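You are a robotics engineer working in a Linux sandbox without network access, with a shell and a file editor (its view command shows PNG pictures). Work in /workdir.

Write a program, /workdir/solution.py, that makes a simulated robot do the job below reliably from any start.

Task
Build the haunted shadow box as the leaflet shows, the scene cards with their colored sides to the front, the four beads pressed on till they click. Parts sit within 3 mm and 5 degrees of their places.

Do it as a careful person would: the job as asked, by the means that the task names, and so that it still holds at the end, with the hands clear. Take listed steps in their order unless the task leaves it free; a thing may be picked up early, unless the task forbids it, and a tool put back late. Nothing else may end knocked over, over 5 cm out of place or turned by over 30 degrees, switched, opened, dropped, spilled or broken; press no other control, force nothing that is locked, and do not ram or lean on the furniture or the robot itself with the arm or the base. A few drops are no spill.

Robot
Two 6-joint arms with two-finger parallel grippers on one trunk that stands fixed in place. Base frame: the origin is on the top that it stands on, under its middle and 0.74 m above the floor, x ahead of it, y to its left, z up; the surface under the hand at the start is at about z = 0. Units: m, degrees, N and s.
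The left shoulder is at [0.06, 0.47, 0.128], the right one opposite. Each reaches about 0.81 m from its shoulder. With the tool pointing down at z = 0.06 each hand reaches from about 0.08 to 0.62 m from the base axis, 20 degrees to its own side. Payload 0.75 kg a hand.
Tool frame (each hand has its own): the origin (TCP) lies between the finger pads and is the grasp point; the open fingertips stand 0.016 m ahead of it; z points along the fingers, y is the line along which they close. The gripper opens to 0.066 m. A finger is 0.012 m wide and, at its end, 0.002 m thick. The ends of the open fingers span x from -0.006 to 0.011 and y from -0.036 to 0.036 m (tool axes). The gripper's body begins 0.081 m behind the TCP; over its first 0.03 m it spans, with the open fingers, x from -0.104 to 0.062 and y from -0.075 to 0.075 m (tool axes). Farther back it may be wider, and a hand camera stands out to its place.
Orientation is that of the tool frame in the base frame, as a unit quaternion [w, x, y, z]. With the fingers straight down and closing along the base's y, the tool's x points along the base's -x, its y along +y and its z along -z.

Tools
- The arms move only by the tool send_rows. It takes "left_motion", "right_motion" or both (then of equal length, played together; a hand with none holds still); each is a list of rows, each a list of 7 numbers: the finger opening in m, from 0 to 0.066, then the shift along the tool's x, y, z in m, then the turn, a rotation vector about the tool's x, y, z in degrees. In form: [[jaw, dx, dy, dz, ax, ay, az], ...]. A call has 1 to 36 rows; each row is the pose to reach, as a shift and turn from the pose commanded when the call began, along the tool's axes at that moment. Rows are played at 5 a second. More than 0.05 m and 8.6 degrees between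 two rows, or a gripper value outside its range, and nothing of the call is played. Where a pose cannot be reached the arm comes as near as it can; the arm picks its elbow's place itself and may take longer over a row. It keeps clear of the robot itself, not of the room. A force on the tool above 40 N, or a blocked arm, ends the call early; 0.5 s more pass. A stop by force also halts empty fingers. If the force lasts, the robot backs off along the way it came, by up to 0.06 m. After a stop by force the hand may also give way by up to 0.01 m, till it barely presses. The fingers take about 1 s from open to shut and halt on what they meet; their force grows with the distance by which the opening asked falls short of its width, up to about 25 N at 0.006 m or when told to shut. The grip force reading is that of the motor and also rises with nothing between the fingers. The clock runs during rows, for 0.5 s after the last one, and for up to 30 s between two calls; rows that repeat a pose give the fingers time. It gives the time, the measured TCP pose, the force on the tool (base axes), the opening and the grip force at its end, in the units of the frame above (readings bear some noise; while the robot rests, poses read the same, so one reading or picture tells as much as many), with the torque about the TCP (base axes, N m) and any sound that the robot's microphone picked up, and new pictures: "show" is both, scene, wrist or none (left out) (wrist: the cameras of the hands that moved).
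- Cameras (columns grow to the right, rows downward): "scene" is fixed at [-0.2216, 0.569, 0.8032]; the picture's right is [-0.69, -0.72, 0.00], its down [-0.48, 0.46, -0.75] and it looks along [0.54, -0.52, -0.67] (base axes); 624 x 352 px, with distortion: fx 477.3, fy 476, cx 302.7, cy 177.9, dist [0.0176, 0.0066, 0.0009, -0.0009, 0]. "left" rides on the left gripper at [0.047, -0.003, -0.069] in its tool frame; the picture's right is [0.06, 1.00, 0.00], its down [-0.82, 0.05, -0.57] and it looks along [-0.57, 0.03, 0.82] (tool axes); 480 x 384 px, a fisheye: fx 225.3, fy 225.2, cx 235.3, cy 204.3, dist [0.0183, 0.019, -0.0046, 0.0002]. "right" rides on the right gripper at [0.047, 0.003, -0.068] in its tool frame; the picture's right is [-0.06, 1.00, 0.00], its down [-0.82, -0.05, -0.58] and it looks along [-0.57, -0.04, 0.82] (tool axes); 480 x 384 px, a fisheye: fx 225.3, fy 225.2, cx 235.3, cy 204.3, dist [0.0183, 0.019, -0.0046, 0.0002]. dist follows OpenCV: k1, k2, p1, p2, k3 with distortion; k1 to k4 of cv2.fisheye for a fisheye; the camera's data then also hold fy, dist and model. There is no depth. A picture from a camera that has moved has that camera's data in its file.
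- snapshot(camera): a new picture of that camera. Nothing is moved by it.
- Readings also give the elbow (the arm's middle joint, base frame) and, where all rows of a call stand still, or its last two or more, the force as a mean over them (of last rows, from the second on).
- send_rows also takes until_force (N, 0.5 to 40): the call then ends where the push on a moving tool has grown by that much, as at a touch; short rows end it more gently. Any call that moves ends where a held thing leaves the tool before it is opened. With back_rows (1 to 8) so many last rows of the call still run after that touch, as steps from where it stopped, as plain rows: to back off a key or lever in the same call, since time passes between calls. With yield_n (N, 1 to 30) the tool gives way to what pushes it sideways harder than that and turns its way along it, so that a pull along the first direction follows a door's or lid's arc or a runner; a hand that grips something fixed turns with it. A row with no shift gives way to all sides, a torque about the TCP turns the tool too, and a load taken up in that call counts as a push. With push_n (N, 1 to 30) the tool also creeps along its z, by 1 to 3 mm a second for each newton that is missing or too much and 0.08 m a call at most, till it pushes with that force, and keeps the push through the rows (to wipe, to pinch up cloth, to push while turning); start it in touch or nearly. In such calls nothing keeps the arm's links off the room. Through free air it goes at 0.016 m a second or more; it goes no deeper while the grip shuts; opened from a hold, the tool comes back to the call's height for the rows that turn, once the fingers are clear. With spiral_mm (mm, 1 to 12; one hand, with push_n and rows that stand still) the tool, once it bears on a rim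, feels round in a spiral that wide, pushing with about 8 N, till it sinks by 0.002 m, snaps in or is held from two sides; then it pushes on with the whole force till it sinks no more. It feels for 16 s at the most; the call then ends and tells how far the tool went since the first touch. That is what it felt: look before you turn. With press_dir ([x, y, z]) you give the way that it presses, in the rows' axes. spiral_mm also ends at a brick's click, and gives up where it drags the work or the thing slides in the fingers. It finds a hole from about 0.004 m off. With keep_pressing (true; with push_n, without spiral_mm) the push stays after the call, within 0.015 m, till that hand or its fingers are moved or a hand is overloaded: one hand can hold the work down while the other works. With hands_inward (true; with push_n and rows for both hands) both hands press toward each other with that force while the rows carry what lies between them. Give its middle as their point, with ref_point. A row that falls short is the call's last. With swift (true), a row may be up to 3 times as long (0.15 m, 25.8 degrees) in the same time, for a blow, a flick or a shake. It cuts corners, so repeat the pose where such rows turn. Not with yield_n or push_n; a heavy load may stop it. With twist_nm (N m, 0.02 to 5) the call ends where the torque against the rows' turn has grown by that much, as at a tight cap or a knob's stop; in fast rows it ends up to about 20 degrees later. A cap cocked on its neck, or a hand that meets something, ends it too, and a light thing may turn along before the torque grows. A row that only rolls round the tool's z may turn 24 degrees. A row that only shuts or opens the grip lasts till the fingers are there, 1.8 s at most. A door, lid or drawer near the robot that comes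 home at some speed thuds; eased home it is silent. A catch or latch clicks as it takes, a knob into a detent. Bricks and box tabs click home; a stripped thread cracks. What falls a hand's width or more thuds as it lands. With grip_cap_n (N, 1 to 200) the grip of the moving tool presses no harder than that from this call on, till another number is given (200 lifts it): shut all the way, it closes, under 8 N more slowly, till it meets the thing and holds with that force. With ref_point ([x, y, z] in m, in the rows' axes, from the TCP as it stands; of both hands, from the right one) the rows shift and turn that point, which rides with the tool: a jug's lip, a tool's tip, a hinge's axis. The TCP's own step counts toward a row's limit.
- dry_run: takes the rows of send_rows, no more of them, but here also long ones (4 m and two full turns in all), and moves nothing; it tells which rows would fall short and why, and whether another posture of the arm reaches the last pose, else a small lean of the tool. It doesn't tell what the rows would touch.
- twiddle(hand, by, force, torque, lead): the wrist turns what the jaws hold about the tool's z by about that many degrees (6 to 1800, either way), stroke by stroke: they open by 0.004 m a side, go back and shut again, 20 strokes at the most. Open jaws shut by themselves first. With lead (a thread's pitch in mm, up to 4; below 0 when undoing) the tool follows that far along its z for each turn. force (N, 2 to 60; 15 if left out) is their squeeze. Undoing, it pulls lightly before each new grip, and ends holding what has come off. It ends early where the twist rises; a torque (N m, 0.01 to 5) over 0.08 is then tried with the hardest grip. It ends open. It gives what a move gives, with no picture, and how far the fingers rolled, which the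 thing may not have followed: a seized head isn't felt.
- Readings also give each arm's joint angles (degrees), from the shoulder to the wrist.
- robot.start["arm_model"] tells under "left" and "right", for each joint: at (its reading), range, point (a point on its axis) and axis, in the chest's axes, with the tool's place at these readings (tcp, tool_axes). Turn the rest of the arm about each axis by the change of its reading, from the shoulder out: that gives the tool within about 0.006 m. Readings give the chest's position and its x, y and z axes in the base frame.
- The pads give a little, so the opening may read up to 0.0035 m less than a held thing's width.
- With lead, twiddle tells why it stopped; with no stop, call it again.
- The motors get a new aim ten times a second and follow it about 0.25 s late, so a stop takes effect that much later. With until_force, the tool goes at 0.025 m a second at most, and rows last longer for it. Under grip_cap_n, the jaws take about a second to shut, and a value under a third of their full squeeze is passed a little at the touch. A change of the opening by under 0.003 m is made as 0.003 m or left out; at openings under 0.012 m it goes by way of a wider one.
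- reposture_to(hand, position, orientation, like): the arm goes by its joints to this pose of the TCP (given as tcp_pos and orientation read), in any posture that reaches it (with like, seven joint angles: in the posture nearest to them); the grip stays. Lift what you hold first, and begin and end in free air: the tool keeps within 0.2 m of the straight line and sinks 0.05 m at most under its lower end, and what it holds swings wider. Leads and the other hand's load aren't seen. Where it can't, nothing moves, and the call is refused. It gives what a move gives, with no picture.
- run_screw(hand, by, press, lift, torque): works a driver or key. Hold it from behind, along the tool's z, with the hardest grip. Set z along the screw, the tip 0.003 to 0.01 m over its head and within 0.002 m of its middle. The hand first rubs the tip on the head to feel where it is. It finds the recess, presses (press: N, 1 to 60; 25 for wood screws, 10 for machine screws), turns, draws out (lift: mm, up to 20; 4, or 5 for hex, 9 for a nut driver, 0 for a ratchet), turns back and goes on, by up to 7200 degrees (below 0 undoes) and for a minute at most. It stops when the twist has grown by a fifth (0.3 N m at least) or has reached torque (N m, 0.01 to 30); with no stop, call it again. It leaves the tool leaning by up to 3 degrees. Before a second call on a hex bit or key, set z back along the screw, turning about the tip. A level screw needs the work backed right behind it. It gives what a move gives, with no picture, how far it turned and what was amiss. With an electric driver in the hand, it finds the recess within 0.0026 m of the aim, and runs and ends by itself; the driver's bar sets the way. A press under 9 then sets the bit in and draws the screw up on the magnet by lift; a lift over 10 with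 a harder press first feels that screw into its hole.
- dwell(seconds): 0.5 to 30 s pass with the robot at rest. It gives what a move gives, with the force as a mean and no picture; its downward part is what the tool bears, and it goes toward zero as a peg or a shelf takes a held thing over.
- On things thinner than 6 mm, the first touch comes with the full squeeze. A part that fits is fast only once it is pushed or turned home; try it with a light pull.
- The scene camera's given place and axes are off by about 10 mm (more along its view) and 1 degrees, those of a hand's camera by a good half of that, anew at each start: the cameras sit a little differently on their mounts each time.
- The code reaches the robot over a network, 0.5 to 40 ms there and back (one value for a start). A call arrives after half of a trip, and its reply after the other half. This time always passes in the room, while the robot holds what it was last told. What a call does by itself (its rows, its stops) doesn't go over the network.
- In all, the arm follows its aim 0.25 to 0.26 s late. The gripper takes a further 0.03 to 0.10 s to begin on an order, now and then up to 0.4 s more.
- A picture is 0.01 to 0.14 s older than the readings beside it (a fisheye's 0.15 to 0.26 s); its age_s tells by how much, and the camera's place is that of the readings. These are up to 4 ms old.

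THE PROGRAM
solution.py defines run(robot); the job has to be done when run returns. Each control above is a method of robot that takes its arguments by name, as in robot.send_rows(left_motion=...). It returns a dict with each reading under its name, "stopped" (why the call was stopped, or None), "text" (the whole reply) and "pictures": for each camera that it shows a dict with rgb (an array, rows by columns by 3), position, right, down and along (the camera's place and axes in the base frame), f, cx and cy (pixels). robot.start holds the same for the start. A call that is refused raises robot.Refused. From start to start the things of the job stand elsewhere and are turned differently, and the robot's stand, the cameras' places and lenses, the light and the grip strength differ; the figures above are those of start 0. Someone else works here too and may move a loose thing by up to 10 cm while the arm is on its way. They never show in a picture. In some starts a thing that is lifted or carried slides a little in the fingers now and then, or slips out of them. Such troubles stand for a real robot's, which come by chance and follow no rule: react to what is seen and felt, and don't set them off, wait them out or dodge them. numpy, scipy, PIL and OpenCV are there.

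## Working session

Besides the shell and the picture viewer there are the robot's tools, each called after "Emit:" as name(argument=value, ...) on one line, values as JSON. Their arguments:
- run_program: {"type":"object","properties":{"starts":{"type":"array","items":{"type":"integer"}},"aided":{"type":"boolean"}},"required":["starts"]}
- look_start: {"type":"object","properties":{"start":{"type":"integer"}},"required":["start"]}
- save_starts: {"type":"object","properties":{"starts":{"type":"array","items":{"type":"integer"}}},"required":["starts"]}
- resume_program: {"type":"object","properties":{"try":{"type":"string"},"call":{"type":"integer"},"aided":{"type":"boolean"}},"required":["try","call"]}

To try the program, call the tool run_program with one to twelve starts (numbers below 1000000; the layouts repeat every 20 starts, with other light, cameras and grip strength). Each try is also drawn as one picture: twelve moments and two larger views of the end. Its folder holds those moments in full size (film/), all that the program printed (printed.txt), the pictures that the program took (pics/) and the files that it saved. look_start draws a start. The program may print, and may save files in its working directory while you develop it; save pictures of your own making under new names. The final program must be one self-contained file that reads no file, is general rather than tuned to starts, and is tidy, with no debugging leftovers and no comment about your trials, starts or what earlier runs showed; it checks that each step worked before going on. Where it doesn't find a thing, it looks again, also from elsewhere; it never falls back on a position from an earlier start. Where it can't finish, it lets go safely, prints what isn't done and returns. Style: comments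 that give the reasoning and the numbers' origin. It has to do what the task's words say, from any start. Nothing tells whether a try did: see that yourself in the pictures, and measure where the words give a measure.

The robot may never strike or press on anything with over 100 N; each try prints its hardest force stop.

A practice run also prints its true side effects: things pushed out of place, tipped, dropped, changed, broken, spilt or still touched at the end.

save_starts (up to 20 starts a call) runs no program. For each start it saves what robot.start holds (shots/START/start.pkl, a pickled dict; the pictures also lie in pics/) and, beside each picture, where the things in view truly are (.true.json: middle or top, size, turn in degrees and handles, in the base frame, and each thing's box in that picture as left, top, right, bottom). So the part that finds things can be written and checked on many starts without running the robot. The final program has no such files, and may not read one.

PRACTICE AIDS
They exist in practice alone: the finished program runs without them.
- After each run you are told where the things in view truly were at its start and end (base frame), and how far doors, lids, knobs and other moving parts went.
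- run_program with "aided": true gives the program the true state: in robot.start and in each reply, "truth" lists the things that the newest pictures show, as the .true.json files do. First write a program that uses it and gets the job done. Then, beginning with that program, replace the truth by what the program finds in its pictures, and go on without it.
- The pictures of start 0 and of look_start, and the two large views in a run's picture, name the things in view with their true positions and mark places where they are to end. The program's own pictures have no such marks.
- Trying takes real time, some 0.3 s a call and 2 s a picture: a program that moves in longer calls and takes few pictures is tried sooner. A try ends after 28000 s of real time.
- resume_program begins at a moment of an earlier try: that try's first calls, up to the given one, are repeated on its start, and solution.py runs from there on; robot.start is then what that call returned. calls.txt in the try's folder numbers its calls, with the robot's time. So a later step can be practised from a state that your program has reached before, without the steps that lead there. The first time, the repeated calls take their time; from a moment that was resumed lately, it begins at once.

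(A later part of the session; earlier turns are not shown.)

```bash
cd /workdir/dev; cat f_world.py
```

```text
from scipy.linalg import block_diag
from e_arm import *

PLANAR = [0, 1, 5]
# What the arm's model leaves unexplained from one picture to the next.
POSE_NOISE = np.array([0.25, 0.25, 0.25, 0.08, 0.08, 0.08])
# How far a part may be from where it is thought to be: in its place, and in the fingers (tool axes).
IN_PLACE = np.array([1.0, 1.0, 0.2, 0.5, 1.0, 0.7])
IN_HAND = np.array([1.2, 0.25, 1.2, 1.2, 2.0, 0.7])


def planar(p):
    return pose(p[:3, 3] * [1, 1, 0], turn(np.degrees(np.arctan2(p[1, 0] - p[0, 1], p[0, 0] + p[1, 1])) * Z))


class Grip:
    """A way to hold a part: the pads meet at a point, along an axis that is turned about z from y; the
    fingers lean about that axis, and may reach deep past the point; and all may be rolled about x. A grip by
    the edges lets the part swivel between the pads. For a part that lies flat, the fingertips sink on from
    there until they touch what it lies on. tool is the tool's pose in the part's frame."""

    def __init__(self, point, heading, lean, width, cost=0.0, slack=14, deep=0, roll=0, by_edges=False, sink=0):
        rotation = turn(roll * X) @ turn(heading * Z) @ turn(-lean * Y) @ DOWN
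        self.tool = pose(point - rotation @ (PAD - deep * Z), rotation)
        self.width, self.jaw, self.sink = width - 2 * TOE_IN * max(deep, 0), min(width + slack, OPEN), sink
        self.cost = cost + (0 if sink else ((lean + 90) % 180 - 90) / 40) ** 2
        self.swivel = np.array([0, 0.3, 0, 3, 1, 1]) * by_edges


def grips_at(points, headings, leans, width, cost=lambda point: 0.0, **more):
    return [Grip(np.array(point, float), heading, lean, width, cost(point), **more)
            for point in points for heading in headings for lean in leans]


def flat_grips(point, width, thickness, roll=0):
    """Grips from either face across a narrow place of a flat part. The fingertips, which are 10 wide, are
    brought to 3 over what it lies on and then sink."""
    found = []
    for slant in range(-45, 46, 15):
        sin, cos = np.sin(np.radians(abs(slant))), np.cos(np.radians(slant))
        deep = (thickness / 2 - 3 - 5 * sin) / cos - (FINGER[0, 2] - PAD[2])
        found += grips_at([point], (0, 180), (90 + slant, -90 - slant), width, lambda p: (slant / 15) ** 2,
                       slack=10, deep=deep, roll=roll, by_edges=True, sink=3 / cos)
    return found


def spread_in_world(node, spread):
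    """A covariance in a node's own axes, from spreads along and about the world's axes."""
    axes = np.kron(np.eye(2), node.world()[:3, :3])
    return axes.T @ variances(spread) @ axes


class Part(Node):
    """seat is the part's place in the base's frame. It goes in from depth above that, its tip first, with
    play to each side, and is let go when it is drop short of it. The way there leads through a gate.
    turns are those about z that leave it alike, rests the ways that it can lie (the handiest first), and the
    crown is where a fingertip can push it down. It is seated with one of its grips; the spare ones serve to
    take it up or hand it on."""

    turns, tip, gates, drop, play, crown, spare_grips = (0,), np.zeros(3), (22 * Z,), 0, 0.7, None, []

    def __init__(self, name, shape, board, place, seat, seat_turn=0):
        super().__init__(name, pose(place), board, shape)
        self.board, self.place, self.seat = board, pose(place), pose(seat, turn(seat_turn * Z))
        self.doubt, self.lost, self.clicked, self.setbacks = variances(IN_PLACE), False, False, 0
        self.corners = shape.hulls.corners.reshape(-1, 3)
        self.middle, self.size = (self.corners.min(0) + self.corners.max(0)) / 2, np.ptp(self.corners, axis=0).max()

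    def tilts(self):
        """Turns that bring each side of the part to the top, about 25 degrees apart."""
        return [tilt * (turn(way * Z) @ Y) for tilt in np.linspace(0, 180, 8) for way in np.linspace(
            0, 360, 1 + int(14 * np.sin(np.radians(tilt))) * (len(self.turns) == 1), endpoint=False)]

    def orientations(self):
        return [turn(yaw * Z) @ turn(tilt) for tilt in [*self.rests, *self.tilts()]
                for yaw in range(0, 360, 360 if len(self.turns) > 1 and abs(turn(tilt)[2, 2]) > 0.99 else 18)]


class Candle(Part):
    depth, drop, play, turns, gates, rests = TENON, 5, 1, range(0, 360, 10), (12 * Z,), (0 * Y, 90 * Y)
    grips = grips_at([(0, 0, 20)], range(0, 360, 20), (-30, -24, -18, -12, -6, 0, 6, 12, 18, 24, 30), 36, slack=10)
    spare_grips = grips_at([(0, 0, 15)], range(0, 360, 20), (-60, -50, -40, 40, 50, 60), 36)


class Wall(Part):
    # It comes in sideways between its posts, which leave 5 mm at each end.
    depth, tip, gates, crown = TENON, -TENON * Z, (-30 * Y + 6 * Z, 30 * Y + 6 * Z), np.array([0, 3, WALL_HEIGHT])
    rests = (0 * X, 90 * Y, -90 * Y, 180 * X, 90 * X, -90 * X)
    grips = grips_at([(x, 0, 88) for x in (-30, -10, 10, 30)], (0, 180), range(-60, 61, 15), 14, lambda p: (p[0] / 40) ** 2)
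    spare_grips = (grips_at([(-30, 0, 40)], (0,), (60, 90, 120), 14) + grips_at([(30, 0, 40)], (0,), (-60, -90, -120), 14)
                   + grips_at([(30, 0, 40)], (180,), (60, 90, 120), 14) + grips_at([(-30, 0, 40)], (180,), (-60, -90, -120), 14)
                   + grips_at([(0, 0, 10)], (0, 180), (150, 180, 210), 14)
                   + grips_at([(0, 0, -8)], (-90, 90), (-135, -120, -105, 105, 120, 135), 60, deep=-1.5))


class Card(Part):
    # The fingers stay above the card behind; the grooves guide the last few millimetres.
    depth, drop, play, crown, rests = WALL_HEIGHT, 11, 2, CARD_HEIGHT * Z, (0 * Y, 90 * Y, -90 * Y)
    grips = grips_at([(0, y, 97) for y in range(-45, 46, 15)], (-90, 90), range(-50, 51, 10), 3,
                     lambda p: (p[1] / 45) ** 2, slack=11)

    def __init__(self, colour, *more):
        super().__init__(colour + " card", card_shape(colour), *more)
        rims = [((0, 69, z), -90) for z in (25, 55, 85)] + [((0, -69, z), 90) for z in (25, 55, 85)]
        rims += [((0, y, 8), 180) for y in (-50, 0, 50)]
        self.spare_grips = [Grip(np.array(point), 90 * side, (lean + slant) * side, 3, 2, slack=9)
                            for point, lean in rims for side in (-1, 1) for slant in range(-50, 51, 25)]
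        # A card that lies flat must not be squeezed across its breadth. It is taken by a bar of its frame, or by the
        # strip beside the moon, which are too short to buckle; the purple card's tree fills its left side.
        bars = [((0, y, 100), 16, 90) for y in (8, -45, 45)] + [((0, y, 72), 12, 0) for y in (-72, 72)]
        bars = {"blue": [((0, -44, 96.5), 23.5, 90), ((0, -68, 70.4), 20, 0)], "purple": [b for b in bars if b[0][1] < 20],
                "black": bars + [((0, y, 13), 26, 90) for y in (-45, 45)]}.get(colour, bars)
        for point, width, roll in bars:
            self.spare_grips += flat_grips(point, width, 3, roll)
            # Where it leans, the fingertips can reach right through.
            self.spare_grips += grips_at([point], (0, 180), [*range(45, 136, 15), *range(-135, -44, 15)], width, lambda p: 2,
                                         slack=10, roll=roll, by_edges=True)


class Roof(Part):
    depth, play, crown, rests = PIN_TOP - POST_TOP, 1.5, np.array([0, -21, 26]), (0 * X,)
    grips = grips_at([(0, y, 15) for y in (-10, 0)], (-90, 90), range(-45, 46, 9), 20, lambda p: (p[1] / 15) ** 2)


class Bead(Part):
    # Until it is pressed on, it rests 1.2 mm high.
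    depth, drop, play, turns, crown = PIN_TOP - POST_TOP - 4, 2, 1, range(0, 360, 20), 18 * Z
    rests = (0 * Y, 90 * Y, 180 * Y)
    grips = grips_at([(0, 0, 10)], turns, (-50, -40, -28, -15, 0, 15, 28, 40, 50), 15.6)
    spare_grips = grips_at([(0, 0, 10)], turns, (-140, -130, -80, -65, -50, 50, 65, 80, 130, 140), 15.6, lambda p: 2, deep=-2.5)


class Figure(Part):
    depth, tip, rests = TENON, -TENON * Z, (90 * Y, 0 * X, 90 * X, 180 * X)

    def __init__(self, name, *more):
        super().__init__(name, figure_shape(name), *more)
        outline = np.array(FIGURES[name][1])
        wide, height = outline[np.argmax(outline[:, 0] * (outline[:, 1] > 12))]
        self.grips = grips_at([(0, 0, 14)], (-90, 90), range(-45, 46, 15), 4)
        if name == "cat":
            wide, height = 9.6, 30
        # Under the roof's edge there is no room for a finger behind a figure: those are held by their edges.
        # The deeper the fingers reach past the widest place, the farther it can slide without falling out.
        for deep, cost in {"ghost": ((8, 1), (4, 3), (2, 5), (0, 8)), "pumpkin": ((4, 2), (0, 4))}.get(name, [(0, 2)]):
            self.grips += grips_at([(0, 0, height)], (0, 180), [*range(-56, 57, 8), -20, 20], 2 * wide, lambda p: cost,
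                                   slack=10, deep=deep, by_edges=True)
        self.spare_grips = (grips_at([(0, 0, -7), (0, 0, 14)], (-90, 90), range(0, 360, 20), 4, lambda p: 1)
                            + flat_grips((0, 0, -8), 24, 4))
        if name in ("cat", "pumpkin"):
            self.spare_grips += flat_grips((0, 0, height), 2 * wide, 4)


class World:
    """Where everything is. One Kalman filter holds the flaws of both arms and the places of the three
    boards, since each picture ties one to the other; the parts hang on the boards or the hands."""

    def __init__(self, robot):
        self.left, self.right = self.arms = Arm(robot, "left"), Arm(robot, "right")
        self.left.other, self.right.other = self.right, self.left
        self.room = Hulls.join([room_hulls(), leaflet_hulls(470)])
        # The middle of the work area, its left and its right: where the search for each board begins.
        self.base = Node("base", pose((335, -40, 0)), None, base_shape())
        self.rack = Node("rack", pose((350, 230, 0)), None, board_shape(125, 125))
        self.tray = Node("tray", pose((340, -315, 0)), None, board_shape(125, 130))
        self.boards = [self.base, self.rack, self.tray]
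        self.doubt = variances(np.r_[FLAW_SPREAD, FLAW_SPREAD, [35, 30, 9] * 3])
        # Each part's pocket in the rack or the tray, and its seat in the base as the leaflet shows it.
        rack, tray, top = self.rack, self.tray, BOARD
        self.candles = [Candle("candle", candle_shape(), tray, (x, -102, top), (79, y, DECK - TENON))
                        for x, y in ((25, 32), (93, -32))]
        self.walls = [Wall("wall", wall_shape(), rack, (x, 100, top), (0, y, DECK), angle)
                      for x, y, angle in ((-62, -80, 180), (62, 80, 0))]
        self.cards = [Card(colour, rack, (x, -35, 5), (40 - 20 * k, 0, DECK))
                      for k, (colour, x) in enumerate(zip(CARD_COLOURS, (-46, 0, 92, -92, 46)))]
        self.roof = Roof("roof", roof_shape(), tray, (51, 34, top), (0, 0, POST_TOP))
        self.beads = [Bead("bead", bead_shape(), tray, (-98, 90 - 60 * k, top), (x, y, POST_TOP + 4))
                      for k, (x, y) in enumerate(POSTS)]
        self.figures = [Figure(name, tray, (-46.5, y, top), seat) for name, y, seat in (
            ("pumpkin", 99, (-85, 0, DECK)), ("ghost", -27, (-85, 52, DECK)), ("cat", 36, (-85, -52, DECK)),
            ("bat", -95, (0, 0, POST_TOP + 26)))]
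        self.parts = self.candles + self.walls + self.cards + [self.roof] + self.beads + self.figures

    def on(self, board):
        return [board] + [part for part in self.parts if part.parent is board and not part.lost]

    @property
    def things(self):
        return self.boards + [part for part in self.parts if not part.lost]

    @property
    def scene(self):
        return self.things + [node for arm in self.arms for node in (arm.tool, *arm.fingers)]

    def slots(self, thing):
        """Where an arm's flaws or a board's place lie in the filter."""
        n = len(FLAW_MEAN)
        if thing in self.arms:
            return np.arange(n) + n * self.arms.index(thing)
        return np.arange(3) + 2 * n + 3 * self.boards.index(thing)

    def unsettle(self, board, shift, angle):
        i = self.slots(board)
        self.doubt[i, i] += np.array([shift, shift, angle]) ** 2

    def views(self, *arms):
        views = [arm.mask_fingers(arm.view()) for arm in arms]
        for view, arm in zip(views, arms):
            view.arm = arm
        return views

    def prepare(self, views, targets, loose=None, doubt=np.zeros((0, 0))):
        """A fit of the hands, the boards and perhaps a loose node, which may be off with the covariance doubt."""
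        effects = np.zeros((6 * 5, len(self.doubt)))
        for k, arm in enumerate(self.arms):
            effects[6 * k:6 * k + 6, self.slots(arm)] = arm.flaw_effects()
            arm.nudge, arm.tool.local = np.eye(4), arm.true_pose(arm.q)
        for k, board in enumerate(self.boards):
            effects[12 + 6 * k + np.array(PLANAR), self.slots(board)] = 1
        shared = effects @ self.doubt @ effects.T + variances(np.r_[POSE_NOISE, POSE_NOISE, np.zeros(18)])
        free = [arm.tool for arm in self.arms] + self.boards + ([loose] if loose else [])
        fit = Fit(views, targets, free, block_diag(shared, doubt), self.scene)
        fit.effects, fit.shared = effects, shared
        return fit

    def commit(self, fit):
        """Pass what the fit has found on to the filter."""
        gain = self.doubt @ fit.effects.T @ np.linalg.inv(fit.shared)
        change = gain @ fit.drift()[:30]
        self.doubt -= gain @ (fit.shared - fit.covariance[:30, :30]) @ gain.T
        # A large step is true only to first order.
        of_arms = np.arange(len(change)) < 2 * len(FLAW_MEAN)
        self.doubt = (self.doubt + self.doubt.T) / 2 + np.diag((0.04 * change) ** 2 * of_arms)
        for arm in self.arms:
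            arm.flaws = arm.flaws + change[self.slots(arm)]
            arm.nudge = inverse(arm.true_pose(arm.q)) @ arm.tool.local
        for board in self.boards:
            board.local = planar(board.local)

    def seek_board(self, views, board, targets):
        """Fit a board, with what stands on it, to the views, searching as widely as the filter is unsure."""
        fit, view = self.prepare(views, targets), views[0]
        tool = view.arm.tool
        # The board's seeming error, in its own axes, is its own less the hand's.
        relative = inverse(board.local) @ tool.local
        seeming, i, k = np.zeros((6, 30)), 6 * fit.free.index(tool), 6 * fit.free.index(board)
        seeming[:, k:k + 6] = np.eye(6)
        seeming[:, i:i + 6] = -np.array([twist_of(relative @ twist(step) @ inverse(relative)) / 0.01
                                         for step in 0.01 * np.eye(6)]).T
        doubt = seeming @ fit.shared @ seeming.T
        size = np.sqrt(np.trace(doubt[:3, :3]))
        if size < 1.5:
            return fit.run()
        own_share, results = (fit.shared @ seeming.T @ np.linalg.inv(doubt))[k:k + 6], []
        for found in candidates([view], targets, board, doubt, self.scene, count=8000 if size > 20 else 1500, keep=5):
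            board.local = planar(board.local @ twist(own_share @ twist_of(inverse(board.local) @ found)))
            tool.local = board.local @ inverse(found) @ tool.local
            results.append((fit.run().merit(), fit.state()))
            fit.restore(fit.prior)
        fit.restore(max(results, key=lambda r: r[0])[1])
        return fit.run((2, 1.5))

    def find_board(self, views, board, targets):
        """The fit, if the views show the board where it was, or nudged, or moved by up to 10 cm; else None.
        A true fit has about 0.85 of its edge points borne out, a false one under half; and the wider the
        search, the more points it takes to trust it."""
        saved = self.doubt.copy()
        for shift, angle, needed in ((0, 0, 0), (4, 2, 50), (50, 12, 100)):
            self.unsettle(board, shift, angle)
            fit = self.seek_board(views, board, targets)
            # One of the things on it may have been taken away.
            share, count = max(fit.support(board, *(t for t in targets if t is not gone)) for gone in targets)
            if share > 0.62 and count > max(needed, 25) or count <= 25 and not needed:
                return fit
            fit.restore(fit.prior)
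        self.doubt = saved

    def refind(self, views, part, node, doubt, wider):
        """Search round where a part is thought to be, and move the node that it hangs on (or itself) if the
        views bear out another pose clearly better. True then."""
        before = node.local

        def refine(local, covariance):
            node.local = local
            fit = Fit(views, [part], [node], covariance, self.scene).run()
            return fit.merit(), fit.support()[0], node.local

        best = stay = refine(before, doubt)
        for covariance in wider:
            node.local = before
            found = candidates(views, [part], node, covariance, self.scene, count=2500, keep=4)
            best = max([best] + [refine(local, covariance / 16 + doubt) for local in found], key=lambda r: r[0])
            if best[1] > 0.6:
                break
        moved = best[0] > 1.35 * stay[0] + 3 and best[1] > 0.55
        node.local = best[2] if moved else before
        return moved

    def look(self, views, board=None, part=None, wider=()):
        """Bring the filter up to date with what the views show of a board (without one: of all, where they are
        thought to be) and of a part. Returns the fit, or None if the board isn't where the views could show it."""
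        targets = [node for b in ([board] if board else self.boards) for node in self.on(b) if node is not part]
        fit = self.find_board(views, board, targets) if board else self.prepare(views, targets).run()
        if fit and part:
            node = part.parent if any(arm.held is part for arm in self.arms) else part
            moved, state = self.refind(views, part, node, part.doubt, wider), fit.state()
            fit.restore(fit.prior)
            fit = self.prepare(views, targets + [part], node, part.doubt + (wider[0] / 16 if moved else 0))
            fit.restore(state)
            fit.run()
        if fit:
            self.commit(fit)
        return fit

    def under(self, points, part):
        """The height of the table, the board or the roof that lies under each point."""
        heights = np.zeros(points.shape[:-1])
        for node in self.boards + [self.roof]:
            if node is not part and node in self.things and node.chain()[-1] in self.boards:
                world, half = node.world(), node.shape.hulls.corners[0].max(0)
                over = (np.abs((points - world[:3, 3]) @ world[:3, :2]) < half[:2]).all(-1) & (points[..., 2] > world[2, 3] - 30)
                heights[over] = world[2, 3] + half[2]
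        return heights

    def spots(self, views, part, last):
        """Where, between the robot and the leaflet, the views show something that may be a lost part; the most
        likely first. A view counts for the places that it can see, and the less the farther off they are."""
        places = np.mgrid[90:self.room.corners[-1, 0, 0]:8, -600:600:8, 0:151:150].reshape(3, -1).T
        places = places[np.hypot(places[:, 0] - 60, np.abs(places[:, 1]) - 470) > 110]
        places[:, 2] = self.under(places, part) + 8
        scores, weights, found = np.zeros(len(places)), 0.5, []
        for view in views:
            eye, pixels = view.camera.world()[:3, 3], view.pixels(places)[None]
            nearness = np.exp(-(((places - eye) / 450) ** 2).sum(1) ** 2)
            weight = lookup(view.open, pixels)[0] * ~hidden(places, eye, self.things) * nearness
            scores, weights = scores + weight * lookup(view.knots(view.focal[0] * part.size / 300), pixels)[0], weights + weight
        scores *= np.exp(-np.linalg.norm(places - last, axis=1) / 500) / weights
        while scores.max() > 0.2:
            found.append(places[scores.argmax()])
            scores[np.linalg.norm(places - found[-1], axis=1) < 0.6 * part.size] = 0
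        return found

    def placings(self, views, part, spot):
        """For each orientation, the pose near a spot at which the views best show a part that has come down
        on what lies there; the best first. A view counts by how large the part looks in it, or else any
        streak would pass for a plate seen edge on."""
        step, found = max(part.size / 14, 2.5), []
        places = spot + step * np.mgrid[-7:8, -7:8, :1].reshape(3, -1).T
        sights = [view.camera.world()[:3, 3] - spot for view in views]
        for rotation in part.orientations():
            points = (part.shape.at[::4] - part.middle) @ rotation.T
            heights = (self.under(places[:, None] + points * [1, 1, 0], part) - points[:, 2]).max(1)
            middles = places * [1, 1, 0] + np.outer(heights, Z)
            middle, scores = np.median(middles, 0), 0
            part.local = pose(middle - rotation @ part.middle, rotation)
            trials = np.c_[(middles - middle) @ rotation, 0 * middles]
            for view, sight in zip(views, sights):
                size = np.linalg.eigvalsh(np.cov(np.cross(points, unit(sight)).T))[1:].prod() ** 0.25
                blur = max(round(0.8 * view.focal[0] * step / norm(sight)), 2)
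                scores += size * (Match([view], [part], part, [part]).score(trials, blur) - 0.4)
            found.append((scores.max(), pose(middles[scores.argmax()] - rotation @ part.middle, rotation)))
        return [local for _, local in sorted(found, key=lambda f: -f[0])]

    def bear_out(self, views, part, local):
        """Fit a part from near a pose. Gives how well the views then bear it out (0 to 1), and the pose."""
        part.local, scene = local, self.things + [part]
        doubt = spread_in_world(part, (3, 3, 3, 9, 9, 8))  # half a step of the search
        part.local = candidates(views, [part], part, doubt, scene, count=500, keep=1)[0]
        fit = Fit(views, [part], [part], doubt, scene).run()
        share, count = fit.support()
        colour = min(colour_match(views, part, scene) / 0.4, 1)
        return np.sqrt(share * fit.weakest_support()) * count / (count + 10) * colour, part.local

    def rate_twin(self, views, part, local, before):
        """Back to front or upside down, a part may have the same outline. Rate such a pose by the details and the
        colour, and by how far it has turned from its pose before: a quarter turn less is worth 15 per cent."""
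        part.local, scene = local, self.things + [part]
        share = Fit(views, [part], [part], variances([1] * 6), scene).run().support()[0]
        return share ** 3 * colour_match(views, part, scene) * (1 + 0.07 * np.trace(before[:3, :3].T @ local[:3, :3])), part.local

    def identify(self, views, part, spot, before):
        """Try a lost part at a spot in every orientation, and in its seat and its place in the kit. If near views
        bear it out, it is put there. True then. Clutter can pass for a part with a merit of up to about 0.4."""
        slots = [self.base.local @ part.seat, part.board.local @ part.place]
        results = [self.bear_out(views, part, local) for local in slots + self.placings(views, part, spot)[:120]]
        # A pose that is sunk in something deeper than a fit errs is suspect, though a corner may have caught in a slot.
        solid = Hulls.join([Hulls(self.room.corners[0])] + [node.shape.cores.moved(node.world()) for node in self.things])
        results[2:] = [(merit * (0.7 if part.shape.cores.moved(local).gap(solid) < -3 else 1), local)
                       for merit, local in results[2:]]
        merit, local = max(results, key=lambda result: result[0])
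        print("dbg", spot.round(), round(merit, 2), np.argsort([-r[0] for r in results])[:4], apply(local, part.middle).round(), local[2, :3])
        if merit < 0.48:
            return False
        if len(part.turns) > 1:
            # A round part is taken as turned so that one of its grips closes level.
            local = local @ pose(rotation=turn(np.degrees(np.arctan2(local[2, 1], local[2, 0])) * Z))
        else:
            flips = [pose(part.middle, turn(180 * axis)) @ pose(-part.middle) for axis in (0 * X, X, Y, Z)]
            twins = [self.rate_twin(views, part, local @ flip, before) for flip in flips]
            print("dbg twins", [(round(float(m), 2), p[2, :3]) for m, p in twins])
            local = max(twins, key=lambda twin: twin[0])[1]
        part.local, part.doubt, part.lost = local, variances([1] * 6), False
        middle = apply(local, part.middle)
        if self.under(middle[None], part)[0]:
            part.hang(min(self.boards, key=lambda board: norm(board.local[:3, 3] - middle)))
        return True
```

```bash
cd /workdir/dev; sed -n 1,290p h_job.py
```

```text
from contextlib import suppress
from g_plan import *

# How far a part may have slid in the fingers (tool axes): a little, or a lot. The pads leave it free to shift
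# along x and z and to turn about y.
SLIDES = np.array([(5, 0.3, 5, 1.5, 7, 1.5), (9, 0.3, 9, 2, 35, 2)])


class NoRoute(Setback):
    """The arm has not set out, so another goal may be tried at once."""


class Job:
    """Carries out the steps. eyes are the places from which the present part's seat has been watched, and
    watch is the arm that was last near the work."""

    def __init__(self, robot):
        self.world = World(robot)
        self.plan = Planner(self.world)
        self.eyes, self.watch, self.to_do = [], None, list(self.world.parts)

    # ---- Moving about

    def travel(self, arm, goal, jaw=None, wary=False, alone=False):
        """Go to joint readings by a free route. Unless this arm is to move alone, the other is parked if it bars
        the way. A wary arm looks whether the base still stands where it stood before it dips below the pins near it."""
        if jaw is not None:
            arm.jaw = jaw
        if arm.adrift:
            arm.anchor_command()
        path = self.plan.route(arm, goal)
        if path is None and not alone and self.plan.route(arm, goal, partner=False) is not None:
            self.park(arm.other, alone=True)
            path = self.plan.route(arm, goal)
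        if path is None:
            raise NoRoute(f"there is no free route for the {arm.name} arm")
        arm.nudge, path = np.eye(4), np.vstack([arm.q, path])
        if wary:
            zone, hand = Hulls(box((-205, -200, 0), (205, 200, PIN_TOP + 5))).moved(self.world.base.local), arm.load()
            entry = next((k for k, q in enumerate(path) if arm.body(q, hand).gap(zone) < 0), 0)
            if entry > 2:
                self.go_along(arm, np.vstack([arm.q, self.plan.rows(arm, path[:entry])]))
                self.look([arm], self.world.base)
                path = np.vstack([arm.q, self.plan.rows(arm, path[entry - 1:])])
        self.go_along(arm, path)

    @staticmethod
    def go_along(arm, path):
        try:
            arm.follow(path[1:])
        except Setback:
            reached = np.abs(path - arm.q).max(1).argmin()
            arm.retreat = [arm.true_pose(q) for q in path[max(reached - 3, 0):max(reached, 1)][::-1]]
            raise

    def park(self, arm, alone=False):
        goal = np.array([-20 * arm.side, -14, 95, 0, 90, np.clip(arm.q[5], -90, 90)])
        if np.abs(goal - arm.q)[:5].max() > 5:
            self.travel(arm, goal, alone=alone)

    def join(self, arm, goal, wary=False):
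        """Bring an open hand to the other, which stays where it is: by way of its parking place if need be."""
        arm.jaw = OPEN
        if self.plan.route(arm, goal) is None:
            self.park(arm, alone=True)
        self.travel(arm, goal, OPEN, wary, alone=True)

    def post(self, arm, points, keep_clear, eyes, ahead=None, **where):
        """Bring an open hand to where it sees the points past the other, which stays where it is or, near the
        base, is about to go to a pose ahead. False if there is no such place that it can get to."""
        arm.jaw = OPEN
        for _ in range(3):
            now = arm.other.here()
            arm.other.tool.local = now if ahead is None else ahead
            goal = self.plan.vantage(arm, points, keep_clear, taken=eyes, **where)
            arm.other.tool.local = now
            if goal is None:
                break
            eyes.append(apply(arm.true_pose(goal), arm.camera.local[:3, 3]))
            with suppress(NoRoute):
                self.join(arm, goal, wary=ahead is not None)
                return True
        return False

    def make_room(self, arm, qs, hand):
        """Park the other arm if it is in the way of these postures."""
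        other = arm.other.body(arm.other.q, arm.other.load())
        if min(arm.body(q, hand).gap(other) for q in qs) < SAFE_GAP:
            self.park(arm.other)

    @staticmethod
    def withdraw(arm):
        poses, arm.retreat = arm.retreat, []
        if poses:
            arm.move(*poses, step=9, free=False)

    # ---- Looking

    def survey(self):
        """Find the three boards. The different turns of the hands bring out the arms' flaws."""
        w, seen = self.world, []
        for arm, place, heading, lean, boards in (
                (w.left, (340, 230, 270), 0, 10, [w.rack]), (w.right, (330, -300, 260), 0, 5, [w.tray]),
                (w.right, (330, -300, 190), 60, 0, [w.tray]), (w.right, (320, -120, 230), 70, 10, [w.base]),
                (w.left, (320, 200, 220), -80, 0, [w.rack]), (w.left, (320, 30, 240), -40, 25, [w.base]),
                (w.left, (250, 130, 210), -120, 0, [w.base, w.rack]), (w.right, (250, -200, 200), -40, 0, [w.base, w.tray])):
            outward = turn(lean * unit(np.cross(place - arm.shoulder, Z)))
            goal = arm.solve(arm.leaning(pose(place, outward @ turn(heading * Z) @ DOWN)))
            self.make_room(arm, [goal], arm.hand_hulls(OPEN))
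            self.travel(arm, goal, OPEN)
            views = w.views(arm)
            seen += [board for board in boards if w.look(views, board)]
        for board in w.boards:
            if board not in seen:
                self.find_board(board)
        w.room = Hulls.join([room_hulls(), leaflet_hulls(min(w.rack.local[0, 3] + 155, w.tray.local[0, 3] + 170))])

    def overlook(self, point, eyes, size=120, ranges=(320,)):
        """A free hand's view from above of a place of that size, from another side than before."""
        points = point + np.array([(x, y, 0) for x in (-1, 0, 1) for y in (-1, 0, 1)]) * size / 2
        for arm in sorted((arm for arm in self.world.arms if not arm.held), key=lambda a: norm(a.shoulder - point)):
            self.park(arm.other)
            goal = self.plan.vantage(arm, points, [Hulls(box(point - size / 2, point + size / 2))], ranges, (45, 60, 80), eyes)
            if goal is not None:
                self.travel(arm, goal, OPEN)
                eyes.append(arm.camera.world()[:3, 3])
                return self.world.views(arm)
        return []

    def find_board(self, board):
        eyes, middle = [], board.local[:3, 3] + DECK * Z
        for aside in (0 * X, 0 * X, 70 * Y, -70 * Y, -70 * X):
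            views = self.overlook(middle + aside, eyes)
            fit = views and self.world.look(views, board)
            if fit and fit.support()[1] > 100:
                return
        raise Setback(f"the {board.name} cannot be found")

    def look(self, viewers, board=None, part=None, wider=()):
        """Look at a board and a part. If the board has moved, the plans that rest on it are off."""
        before = board and board.local
        fit = self.world.look(self.world.views(*viewers), board, part, wider)
        if fit is None:
            self.recover()
            self.find_board(board)
        if fit is None or board and norm(twist_of(inverse(before) @ board.local) * [1, 1, 1, 2, 2, 2]) > 7:
            raise Setback(f"the {board.name} has moved")
        return fit

    def shown(self, fit, part):
        return fit.support(part)[0] > 0.5 and colour_match(fit.views, part, self.world.scene) > 0.2

    def still(self, part, *arguments):
        """Such a view for finding a part, fixed in the world so that it keeps its worth when the hand has gone on."""
        views = self.overlook(*arguments)
        for view in views:
            self.world.look([view])
            view.camera = Node("camera", view.camera.world())
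            view.cover(apply(self.world.base.local, LETTERING), 0)
            view.heed_only([part.shape.paint[0], *part.shape.rear], self.world.things)
        return views

    def find(self, part):
        """Search for a part from high up, first round where it was last and then ever farther off, and make
        sure of each likely spot from near by."""
        w, before, views, checked = self.world, part.world(), [], []
        last = apply(before, part.middle) * [1, 1, 0] + BOARD * Z
        patches = [np.array([x, y, BOARD]) for x in (190, 380) for y in (-380, -150, 80, 310)] + [np.array([330, 520, 0])]
        part.parent = None
        try:
            for patch in [last] + sorted(patches, key=lambda patch: norm(patch - last)):
                eyes = []
                views += [view for _ in range(3 if patch is last else 2) for view in self.still(part, patch, eyes)]
                # A large part hardly bounces, and a plain one shows few edges.
                likely = [last] * int(part.size > 100) + w.spots(views, part, last)[:len(checked) + 2]
                for spot in [s for s in likely if all(norm(s - c) > part.size / 3 for c in checked)][:2]:
                    ranges, sides = np.array([110, 150, 200]) + 0.6 * part.size, []
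                    near = [view for _ in range(3) for view in self.still(part, spot, sides, part.size, ranges)]
                    if near and w.identify(near, part, spot, before):
                        return
                    checked.append(spot)
        finally:
            if part.lost:
                part.local = before
        raise Setback(f"the {part.name} cannot be found")

    def check_hold(self, arm, viewers, board):
        """See how the part sits in the fingers. True if it has slid."""
        part, before = arm.held, arm.pinch.local
        part.doubt = part.doubt + variances(IN_HAND / 3 + arm.grip.swivel / 2)
        fit = self.look(viewers, board, part, [variances(slide + 2 * arm.grip.swivel) for slide in SLIDES])
        if arm.opening < EMPTY or not self.shown(fit, part):
            raise Setback(f"the {part.name} is not seen in the fingers")
        part.doubt = fit.covariance[-6:, -6:]
        print("slid", twist_of(inverse(before) @ arm.pinch.local))
        return norm(twist_of(inverse(before) @ arm.pinch.local)) > 4

    def look_across(self, arm):
        """Check a hold with the other hand's camera. A part slides between the pads, so that shows best from
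        the side of one of them. True if it has slid."""
        part, watcher = arm.held, arm.other
        points = apply(part.world(), part.shape.at[::len(part.shape.at) // 25])
        self.post(watcher, points, [arm.body(arm.q, arm.load())], [], elevations=range(-30, 76, 15), along=arm.here()[:3, 1])
        return self.check_hold(arm, [watcher, arm], None)

    def examine(self, arm):
        """Find out anew how a part sits in the fingers: up in free air, where the other hand sees all of it."""
        goal = arm.solve(arm.leaning(pose((220, 120 * arm.side, 310), DOWN)))
        self.make_room(arm, [goal], arm.load())
        self.travel(arm, goal)
        arm.pinch.local, arm.held.doubt = pose(PAD), variances(IN_HAND)
        self.look_across(arm)
        arm.held.setbacks = 0

    # ---- Taking parts

    def close_on(self, arm, part, grip):
        """From in front of a part, go in and shut the fingers on it."""
        tool = part.world() @ grip.tool
        arm.retreat = [arm.here()]
        arm.move(back(tool, 25), step=12, jaw=grip.jaw, rest=2)
        arm.settle(back(tool, 25), PAD, within=1.0)
        arm.move(tool, step=7)
        arm.settle(tool, PAD, within=0.9, tries=3)
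        if grip.sink:
            arm.press(back(tool, -grip.sink), PAD, 2 * tool[:3, 2])
        arm.set_jaw(0)
        print("grip", part.name, arm.opening, grip.width, arm.reply[arm.name + "_gripper_force"])
        # The pads give, so the opening reads up to 2 mm less than the part's width.
        if not -3 < arm.opening - grip.width < 1.5 or arm.opening < EMPTY:
            arm.set_jaw(grip.jaw)
            raise Setback(f"the fingers missed the {part.name}")
        # The fingers centre the part and turn it square to their pads.
        slide = twist_of(inverse(pose(PAD)) @ inverse(arm.here()) @ tool @ pose(PAD)) * [1, 0, 1, 0.5, 1, 0]
        arm.pinch.local = pose(PAD) @ twist(slide)
        part.parent, part.local, part.doubt = arm.pinch, inverse(grip.tool @ pose(PAD)), variances(IN_HAND + grip.swivel)
        arm.held, arm.grip, arm.retreat, part.setbacks = part, grip, [], 0

    def stand_off(self, arm, tool):
        """Joint readings in front of a grip from which the open hand sees the part."""
        obstacles, hand = self.plan.obstacles(), arm.hand_hulls(OPEN)
        for distance in (60, 75, 90, 110):
            q = quick_joints(arm, back(tool, distance), 0)
            if q is not None and arm.body(q, hand).gap(obstacles) > 12:
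                return q
        return arm.solve(back(tool, 60))

    def drag(self, part):
        """Draw a part that no grip gets at into the open, under the shut fingertips. It is then sought anew."""
        shift, arm, tool, point = self.plan.dragging(part)
        print("dbg drag", shift, arm.name, tool[:3, 3], tool[:3, 2])
        goal = arm.solve(pose(40 * Z) @ tool)
        self.make_room(arm, [goal, arm.solve(pose(shift) @ tool)], arm.hand_hulls(OPEN))
        self.travel(arm, goal, 0)
        arm.retreat, part.lost = [pose(40 * Z) @ tool], True
        arm.move(pose(5 * Z) @ tool, step=7)
        arm.settle(pose(5 * Z) @ tool, point, within=1.0, tries=2)
        # The arm gives about 0.5 mm per newton, so 3 mm too deep is a light push.
        arm.move(pose(-3 * Z) @ tool, step=3, free=False)
        arm.move(pose(shift - 3 * Z) @ tool, step=5, free=False)
        arm.retreat, part.local = [pose(shift + 40 * Z) @ tool], pose(shift) @ part.world()
        part.parent = None
        self.withdraw(arm)

    def pick(self, part):
        _, arm, grip, _ = self.plan.first_grip(part)
        if grip is None:
            return self.drag(part)
        tool = part.world() @ grip.tool
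        goal = self.stand_off(arm, tool)
        self.make_room(arm, [goal, arm.solve(tool)], arm.hand_hulls(OPEN))
        self.travel(arm, goal, OPEN)
        before = part.local
        if not self.shown(self.look([arm], part.parent, part, [9 * part.doubt]), part):
            part.local, part.lost = before, True
            raise Setback(f"the {part.name} is not where it was")
        way = self.plan.way_out(part)
        self.close_on(arm, part, grip)
        arm.move(way[1] @ inverse(way[0]) @ arm.here(), step=5, free=False)

    def hand_over(self, giver, at, grip):
        taker, part = giver.other, giver.held
        goal = giver.solve(at @ giver.grasp())
        self.make_room(giver, [goal], giver.load())
        self.travel(giver, goal)
        if self.look_across(giver):
            raise Setback(f"the {part.name} has slid in the fingers")
        self.join(taker, taker.solve(back(part.world() @ grip.tool, 70)))
        self.look([taker, giver], None, part)
        self.close_on(taker, part, grip)
```

```bash
cd /workdir/dev; sed -n 290,560p h_job.py
```

```text
        self.close_on(taker, part, grip)
        giver.held, giver.retreat = None, [back(giver.here(), 50)]
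        giver.set_jaw(min(giver.grip.jaw + 6, OPEN))
        self.withdraw(giver)

    # ---- Seating parts

    def offset(self, part, angle=0):
        """Where the part's tip is from where it belongs, and how the part is turned, in the seat's axes."""
        seat = self.world.base.world() @ part.seat @ pose(part.tip, turn(angle * Z))
        return twist_of(inverse(seat) @ part.world() @ pose(part.tip))

    def misfit(self, part):
        """How far the part is off its seat sideways and upward, and how far it is turned."""
        offset = min((self.offset(part, angle) for angle in part.turns), key=lambda o: abs(o[5]))
        return norm(offset[:2]), offset[2], norm(offset[3:5 if len(part.turns) > 1 else 6])

    def aim(self, arm, angle, shift, tilt=(0, 0, 0)):
        """The tool's pose that puts the held part's tip at a shift from where it belongs."""
        part = arm.held
        seat = self.world.base.world() @ part.seat @ pose(rotation=turn(angle * Z))
        return seat @ pose(part.tip + shift, turn(tilt)) @ pose(-part.tip) @ arm.grasp()

    def bring(self, arm):
        """Carry the held part to just over its seat, with the other hand's camera watching."""
        w, part, watcher = self.world, arm.held, arm.other
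        _, angle, gate = self.plan.seating(arm, part, arm.grasp(), arm.grip.jaw)
        way = lambda k: self.plan.way_in(part, angle, gate)[k] @ arm.grasp()
        qs = [arm.solve(way(k)) for k in range(3)] + [arm.solve(back(way(2), 45))]
        self.make_room(arm, qs, arm.load())
        self.travel(arm, qs[0], wary=True)
        low = part.shape.at[part.shape.at[:, 2] < part.tip[2] + 14]
        low = apply(way(1) @ inverse(arm.grasp()), part.tip + (low - part.tip) * 1.1 - 3 * Z)[::max(1, len(low) // 30)]
        watched = self.post(watcher, low, [arm.body(q, arm.load()) for q in qs], self.eyes, way(1))
        viewers = [watcher, arm] if watched else [arm]
        if self.check_hold(arm, viewers, w.base):
            self.eyes = self.eyes[:-1]
            raise Setback(f"the {part.name} has slid in the fingers")
        arm.settle(way(0), apply(inverse(arm.grasp()), part.tip), within=1.2, tries=3)
        arm.retreat = [way(1), way(0)]
        arm.move(way(1), step=5)
        return angle, viewers

    def tap_in(self, arm, angle, viewers):
        """Lower the part past its rim. The arm scatters by about as much as a tenon has play, and a part that
        bears on the rim doesn't slide, so it is lifted and tried anew, on a spiral of places. Told to go 4.5 mm
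        deep, the soft arm stays within 1 mm of a rim that it bears on, and sinks past 3.2 if it is free."""
        part = arm.held
        for k in range(12):
            # A tap that misses can turn a part that is held by its edges by ten degrees between the pads.
            swung = k > 0 and arm.grip.swivel.any()
            if swung or k % 4 == 0 and (k or part.play < 1):
                arm.move(self.aim(arm, angle, (part.depth + 5 + 7 * swung) * Z), step=3, free=False)
                part.doubt = part.doubt + variances([0, 0, 0, 0, 5 * swung, 0])
                self.check_hold(arm, viewers, self.world.base)
            aside = 0.4 * np.sqrt(k) * turn(137.5 * k * Z) @ Y
            aim = lambda sunk, tilt=(0, 0, 0): self.aim(arm, angle, aside + (part.depth - sunk) * Z, tilt)
            sunk = lambda: part.depth - self.offset(part, angle)[2]
            arm.move(aim(-3), step=3, free=False)
            arm.settle(aim(-3), apply(inverse(arm.grasp()), part.tip), within=0.6 * part.play, tries=3)
            print("hover", self.offset(part, angle))
            arm.move(aim(4.5), step=2, free=False)
            print("probe", self.offset(part, angle))
            if 1 < sunk() < 3.2:
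                # It has caught where the taper ends; rocking frees it.
                arm.move(aim(4.5, (1.5, 1, 0.7)), aim(5, (-1.5, -1, -0.7)), aim(5.5), step=3, free=False)
                print("rocked", self.offset(part, angle))
            if sunk() >= 3.2:
                return
        raise Setback(f"the {part.name} does not go in")

    def seat(self, arm):
        w, part = self.world, arm.held
        angle, viewers = self.bring(arm)
        snaps = arm.snaps
        self.tap_in(arm, angle, viewers)
        # A part that catches turns in the fingers unfelt, so a long way down is begun with a look.
        for height in [part.depth - 10] * (part.depth - part.drop > 30) + [part.drop - 1] * 2:
            arm.move(self.aim(arm, angle, height * Z), step=5, free=False)
            self.check_hold(arm, viewers, w.base)
            aside, high, turned = self.misfit(part)
            print("seen", self.offset(part, angle))
            if aside > 2 + part.play or high > part.depth - 3.5 or turned > 5:
                raise Setback(f"the {part.name} has caught on the way in")
            if high < part.drop + 2.5:
                break
        arm.relax()
        arm.retreat = [back(arm.here(), 45)]
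        arm.set_jaw(arm.grip.jaw)
        arm.held, part.clicked = None, arm.snaps > snaps
        part.parent, part.local = w.base, part.seat @ pose(rotation=turn(angle * Z))
        self.withdraw(arm)
        self.check_seat(part, viewers)

    def check_seat(self, part, viewers):
        """Look at a part that has been let go, from elsewhere if these hands see too little of it."""
        part.doubt, eyes = variances([0.7, 0.7, 1.5, 1, 1, 1]), []
        wider = [variances([2, 2, 3 + part.drop / 2, 3, 3, 2])]
        for _ in range(3):
            before = part.local
            fit = self.look(viewers, self.world.base, part, wider)
            print("end", self.offset(part), fit.support(part), colour_match(fit.views, part, self.world.scene))
            if self.shown(fit, part) and fit.support(part)[1] >= 12:
                self.watch = viewers[-1]
                return
            part.local, arm = before, viewers[0]
            eyes.append(arm.camera.world()[:3, 3])
            goal = self.plan.vantage(arm, apply(part.world(), part.shape.at[part.shape.at[:, 2] > 10][::3]),
                                     [arm.other.body(arm.other.q, arm.other.load())], taken=eyes)
            if goal is not None:
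                self.travel(arm, goal, OPEN)
        part.lost = True
        raise Setback(f"the {part.name} is not in its place")

    def push_home(self, part):
        """Push on a part with the shut fingertips: a bead, harder each time, until it clicks. A push fit takes
        up to 24 N, and the robot stops at 40."""
        pusher = self.plan.pusher(part, apply(part.world(), part.crown), [-3 * Z, 25 * Z], self.watch)
        if pusher is None:
            raise Setback(f"no fingertip gets at the {part.name}")
        arm, tool, point = pusher
        over = lambda height: pose(height * Z) @ tool
        goal = arm.solve(over(25))
        self.make_room(arm, [goal], arm.hand_hulls(OPEN))
        self.travel(arm, goal, 0)
        arm.retreat, snaps = [over(25)], arm.snaps
        arm.move(over(5), step=7)
        arm.settle(over(5), point, within=0.8, tries=3)
        home = over(-self.misfit(part)[1])
        arm.move(home, step=3, free=False)
        for force in (16, 23, 30) if isinstance(part, Bead) else (6,):
            arm.press(home, point, -force * Z)
            print("press", force, twist_of(inverse(home @ pose(point)) @ arm.here() @ pose(point)), arm.reply[arm.name + "_ft_force"])
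            part.clicked = arm.snaps > snaps
            if part.clicked:
                break
        self.withdraw(arm)
        part.local = part.seat.copy()
        if not part.clicked:
            arm.set_jaw(OPEN)
            self.check_seat(part, [arm])

    # ---- The job

    def recover(self):
        """After a setback: notice a part that has left the fingers, and get the hands into free air."""
        for arm in self.world.arms:
            if arm.held:
                arm.set_jaw(0)
                arm.held.setbacks += 1
                if arm.opening < EMPTY:
                    arm.held.hang(None)
                    arm.held.lost, arm.held = True, None
            self.withdraw(arm)

    def carry_on(self, arm):
        """Do the next thing for a part in the hand. After repeated setbacks, or before giving up on a grip,
        make sure that it is held as thought."""
        cost, change = self.plan.next_hand(arm)
        if arm.held.setbacks >= (2 if cost < np.inf else 1):
            self.examine(arm)
        elif cost == np.inf:
            self.set_down(arm)
        elif change:
            self.hand_over(arm, *change)
        else:
            self.seat(arm)

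    def advance(self, part):
        """Do the next thing that a part needs. False if it needs nothing more: it has to sit within 3 mm and
        5 degrees, less what a fit may err."""
        arm = next((arm for arm in self.world.arms if arm.held is part), None)
        aside, high, turned = self.misfit(part)
        entered = part.parent is self.world.base and aside < 2.5 and turned < 4.5 and high < part.depth - 3
        if part.lost:
            self.find(part)
        elif arm:
            self.carry_on(arm)
        elif not entered or high > 2.3 and part.crown is None:
            self.pick(part)
        elif high > 2.3 and not isinstance(part, Bead) or isinstance(part, Bead) and not part.clicked:
            self.push_home(part)
        else:
            part.local = part.seat.copy()
            return False
        return True

    def persist(self, name, step, *arguments):
        """Repeat a step until it has nothing left to do, and take stock after each setback. Four of a kind
        in a row are enough."""
        setbacks = [None]
        while len(setbacks) <= 24 and (setbacks[-1] is None or setbacks[-4:].count(setbacks[-1]) < 4):
            try:
                if setbacks[-1]:
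                    self.recover()
                if not step(*arguments):
                    return
                setbacks.append(None)
            except Setback as setback:
                print(f"{name}: {setback}")
                setbacks.append(str(setback))
        raise Setback(f"{name}: given up")

    def prepare(self):
        for arm in self.world.arms:
            arm.anchor_command()
            arm.find_camera()
        self.persist("survey", self.survey)

    def install(self, part):
        self.eyes = []
        self.persist(part.name, self.advance, part)
        self.to_do.remove(part)

    def inspect(self):
        """Look the finished box over from well away, from the front and from behind, since later work may have
        disturbed a bead or a figure. The hands stay there."""
        w = self.world
        near = Hulls(box((-165, -160, 0), (165, 160, 240))).moved(w.base.local)
        for arm, x in ((w.right, 90), (w.left, -90)):
            points = apply(w.base.local, [(x, y, 55) for y in range(-60, 61, 20)])
            other = arm.other.body(arm.other.q, arm.other.load())
            goal = self.plan.vantage(arm, points, [near, other], (240, 280, 320), (30, 45))
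            if goal is None:
                self.park(arm)
            else:
                self.travel(arm, goal, OPEN)
        fit = self.look(w.arms, w.base)
        self.to_do = [part for part in w.beads + w.figures if fit.support(part)[1] >= 20 and fit.support(part)[0] < 0.3]
        for part in list(self.to_do):
            part.lost = True
            self.install(part)

    def set_down(self, arm):
        """Let go of a part just over a free patch of the table."""
        tool = self.plan.resting_place(arm)
        self.travel(arm, arm.solve(pose(40 * Z) @ tool))
        arm.move(tool, step=5, free=False)
        arm.retreat = [back(tool, 45)]
        arm.set_jaw(arm.grip.jaw)
        arm.held.hang(None)
        arm.held.doubt, arm.held = variances(2 * IN_HAND), None
        self.withdraw(arm)

    def let_go(self):
        for arm in sorted(self.world.arms, key=lambda arm: arm.held is not None):
            if arm.held:
                self.set_down(arm)
            self.park(arm)

    def build(self):
        self.prepare()
        for part in self.world.parts:
            self.install(part)
        self.persist("inspection", self.inspect)


def run(robot):
    job = Job(robot)
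    try:
        job.build()
    except Setback as setback:
        print(setback)
        with suppress(Setback):
            job.recover()
            job.persist("letting go", job.let_go)
    print("Not done: " + ", ".join(part.name for part in job.to_do) if job.to_do else "The shadow box is built.")
```

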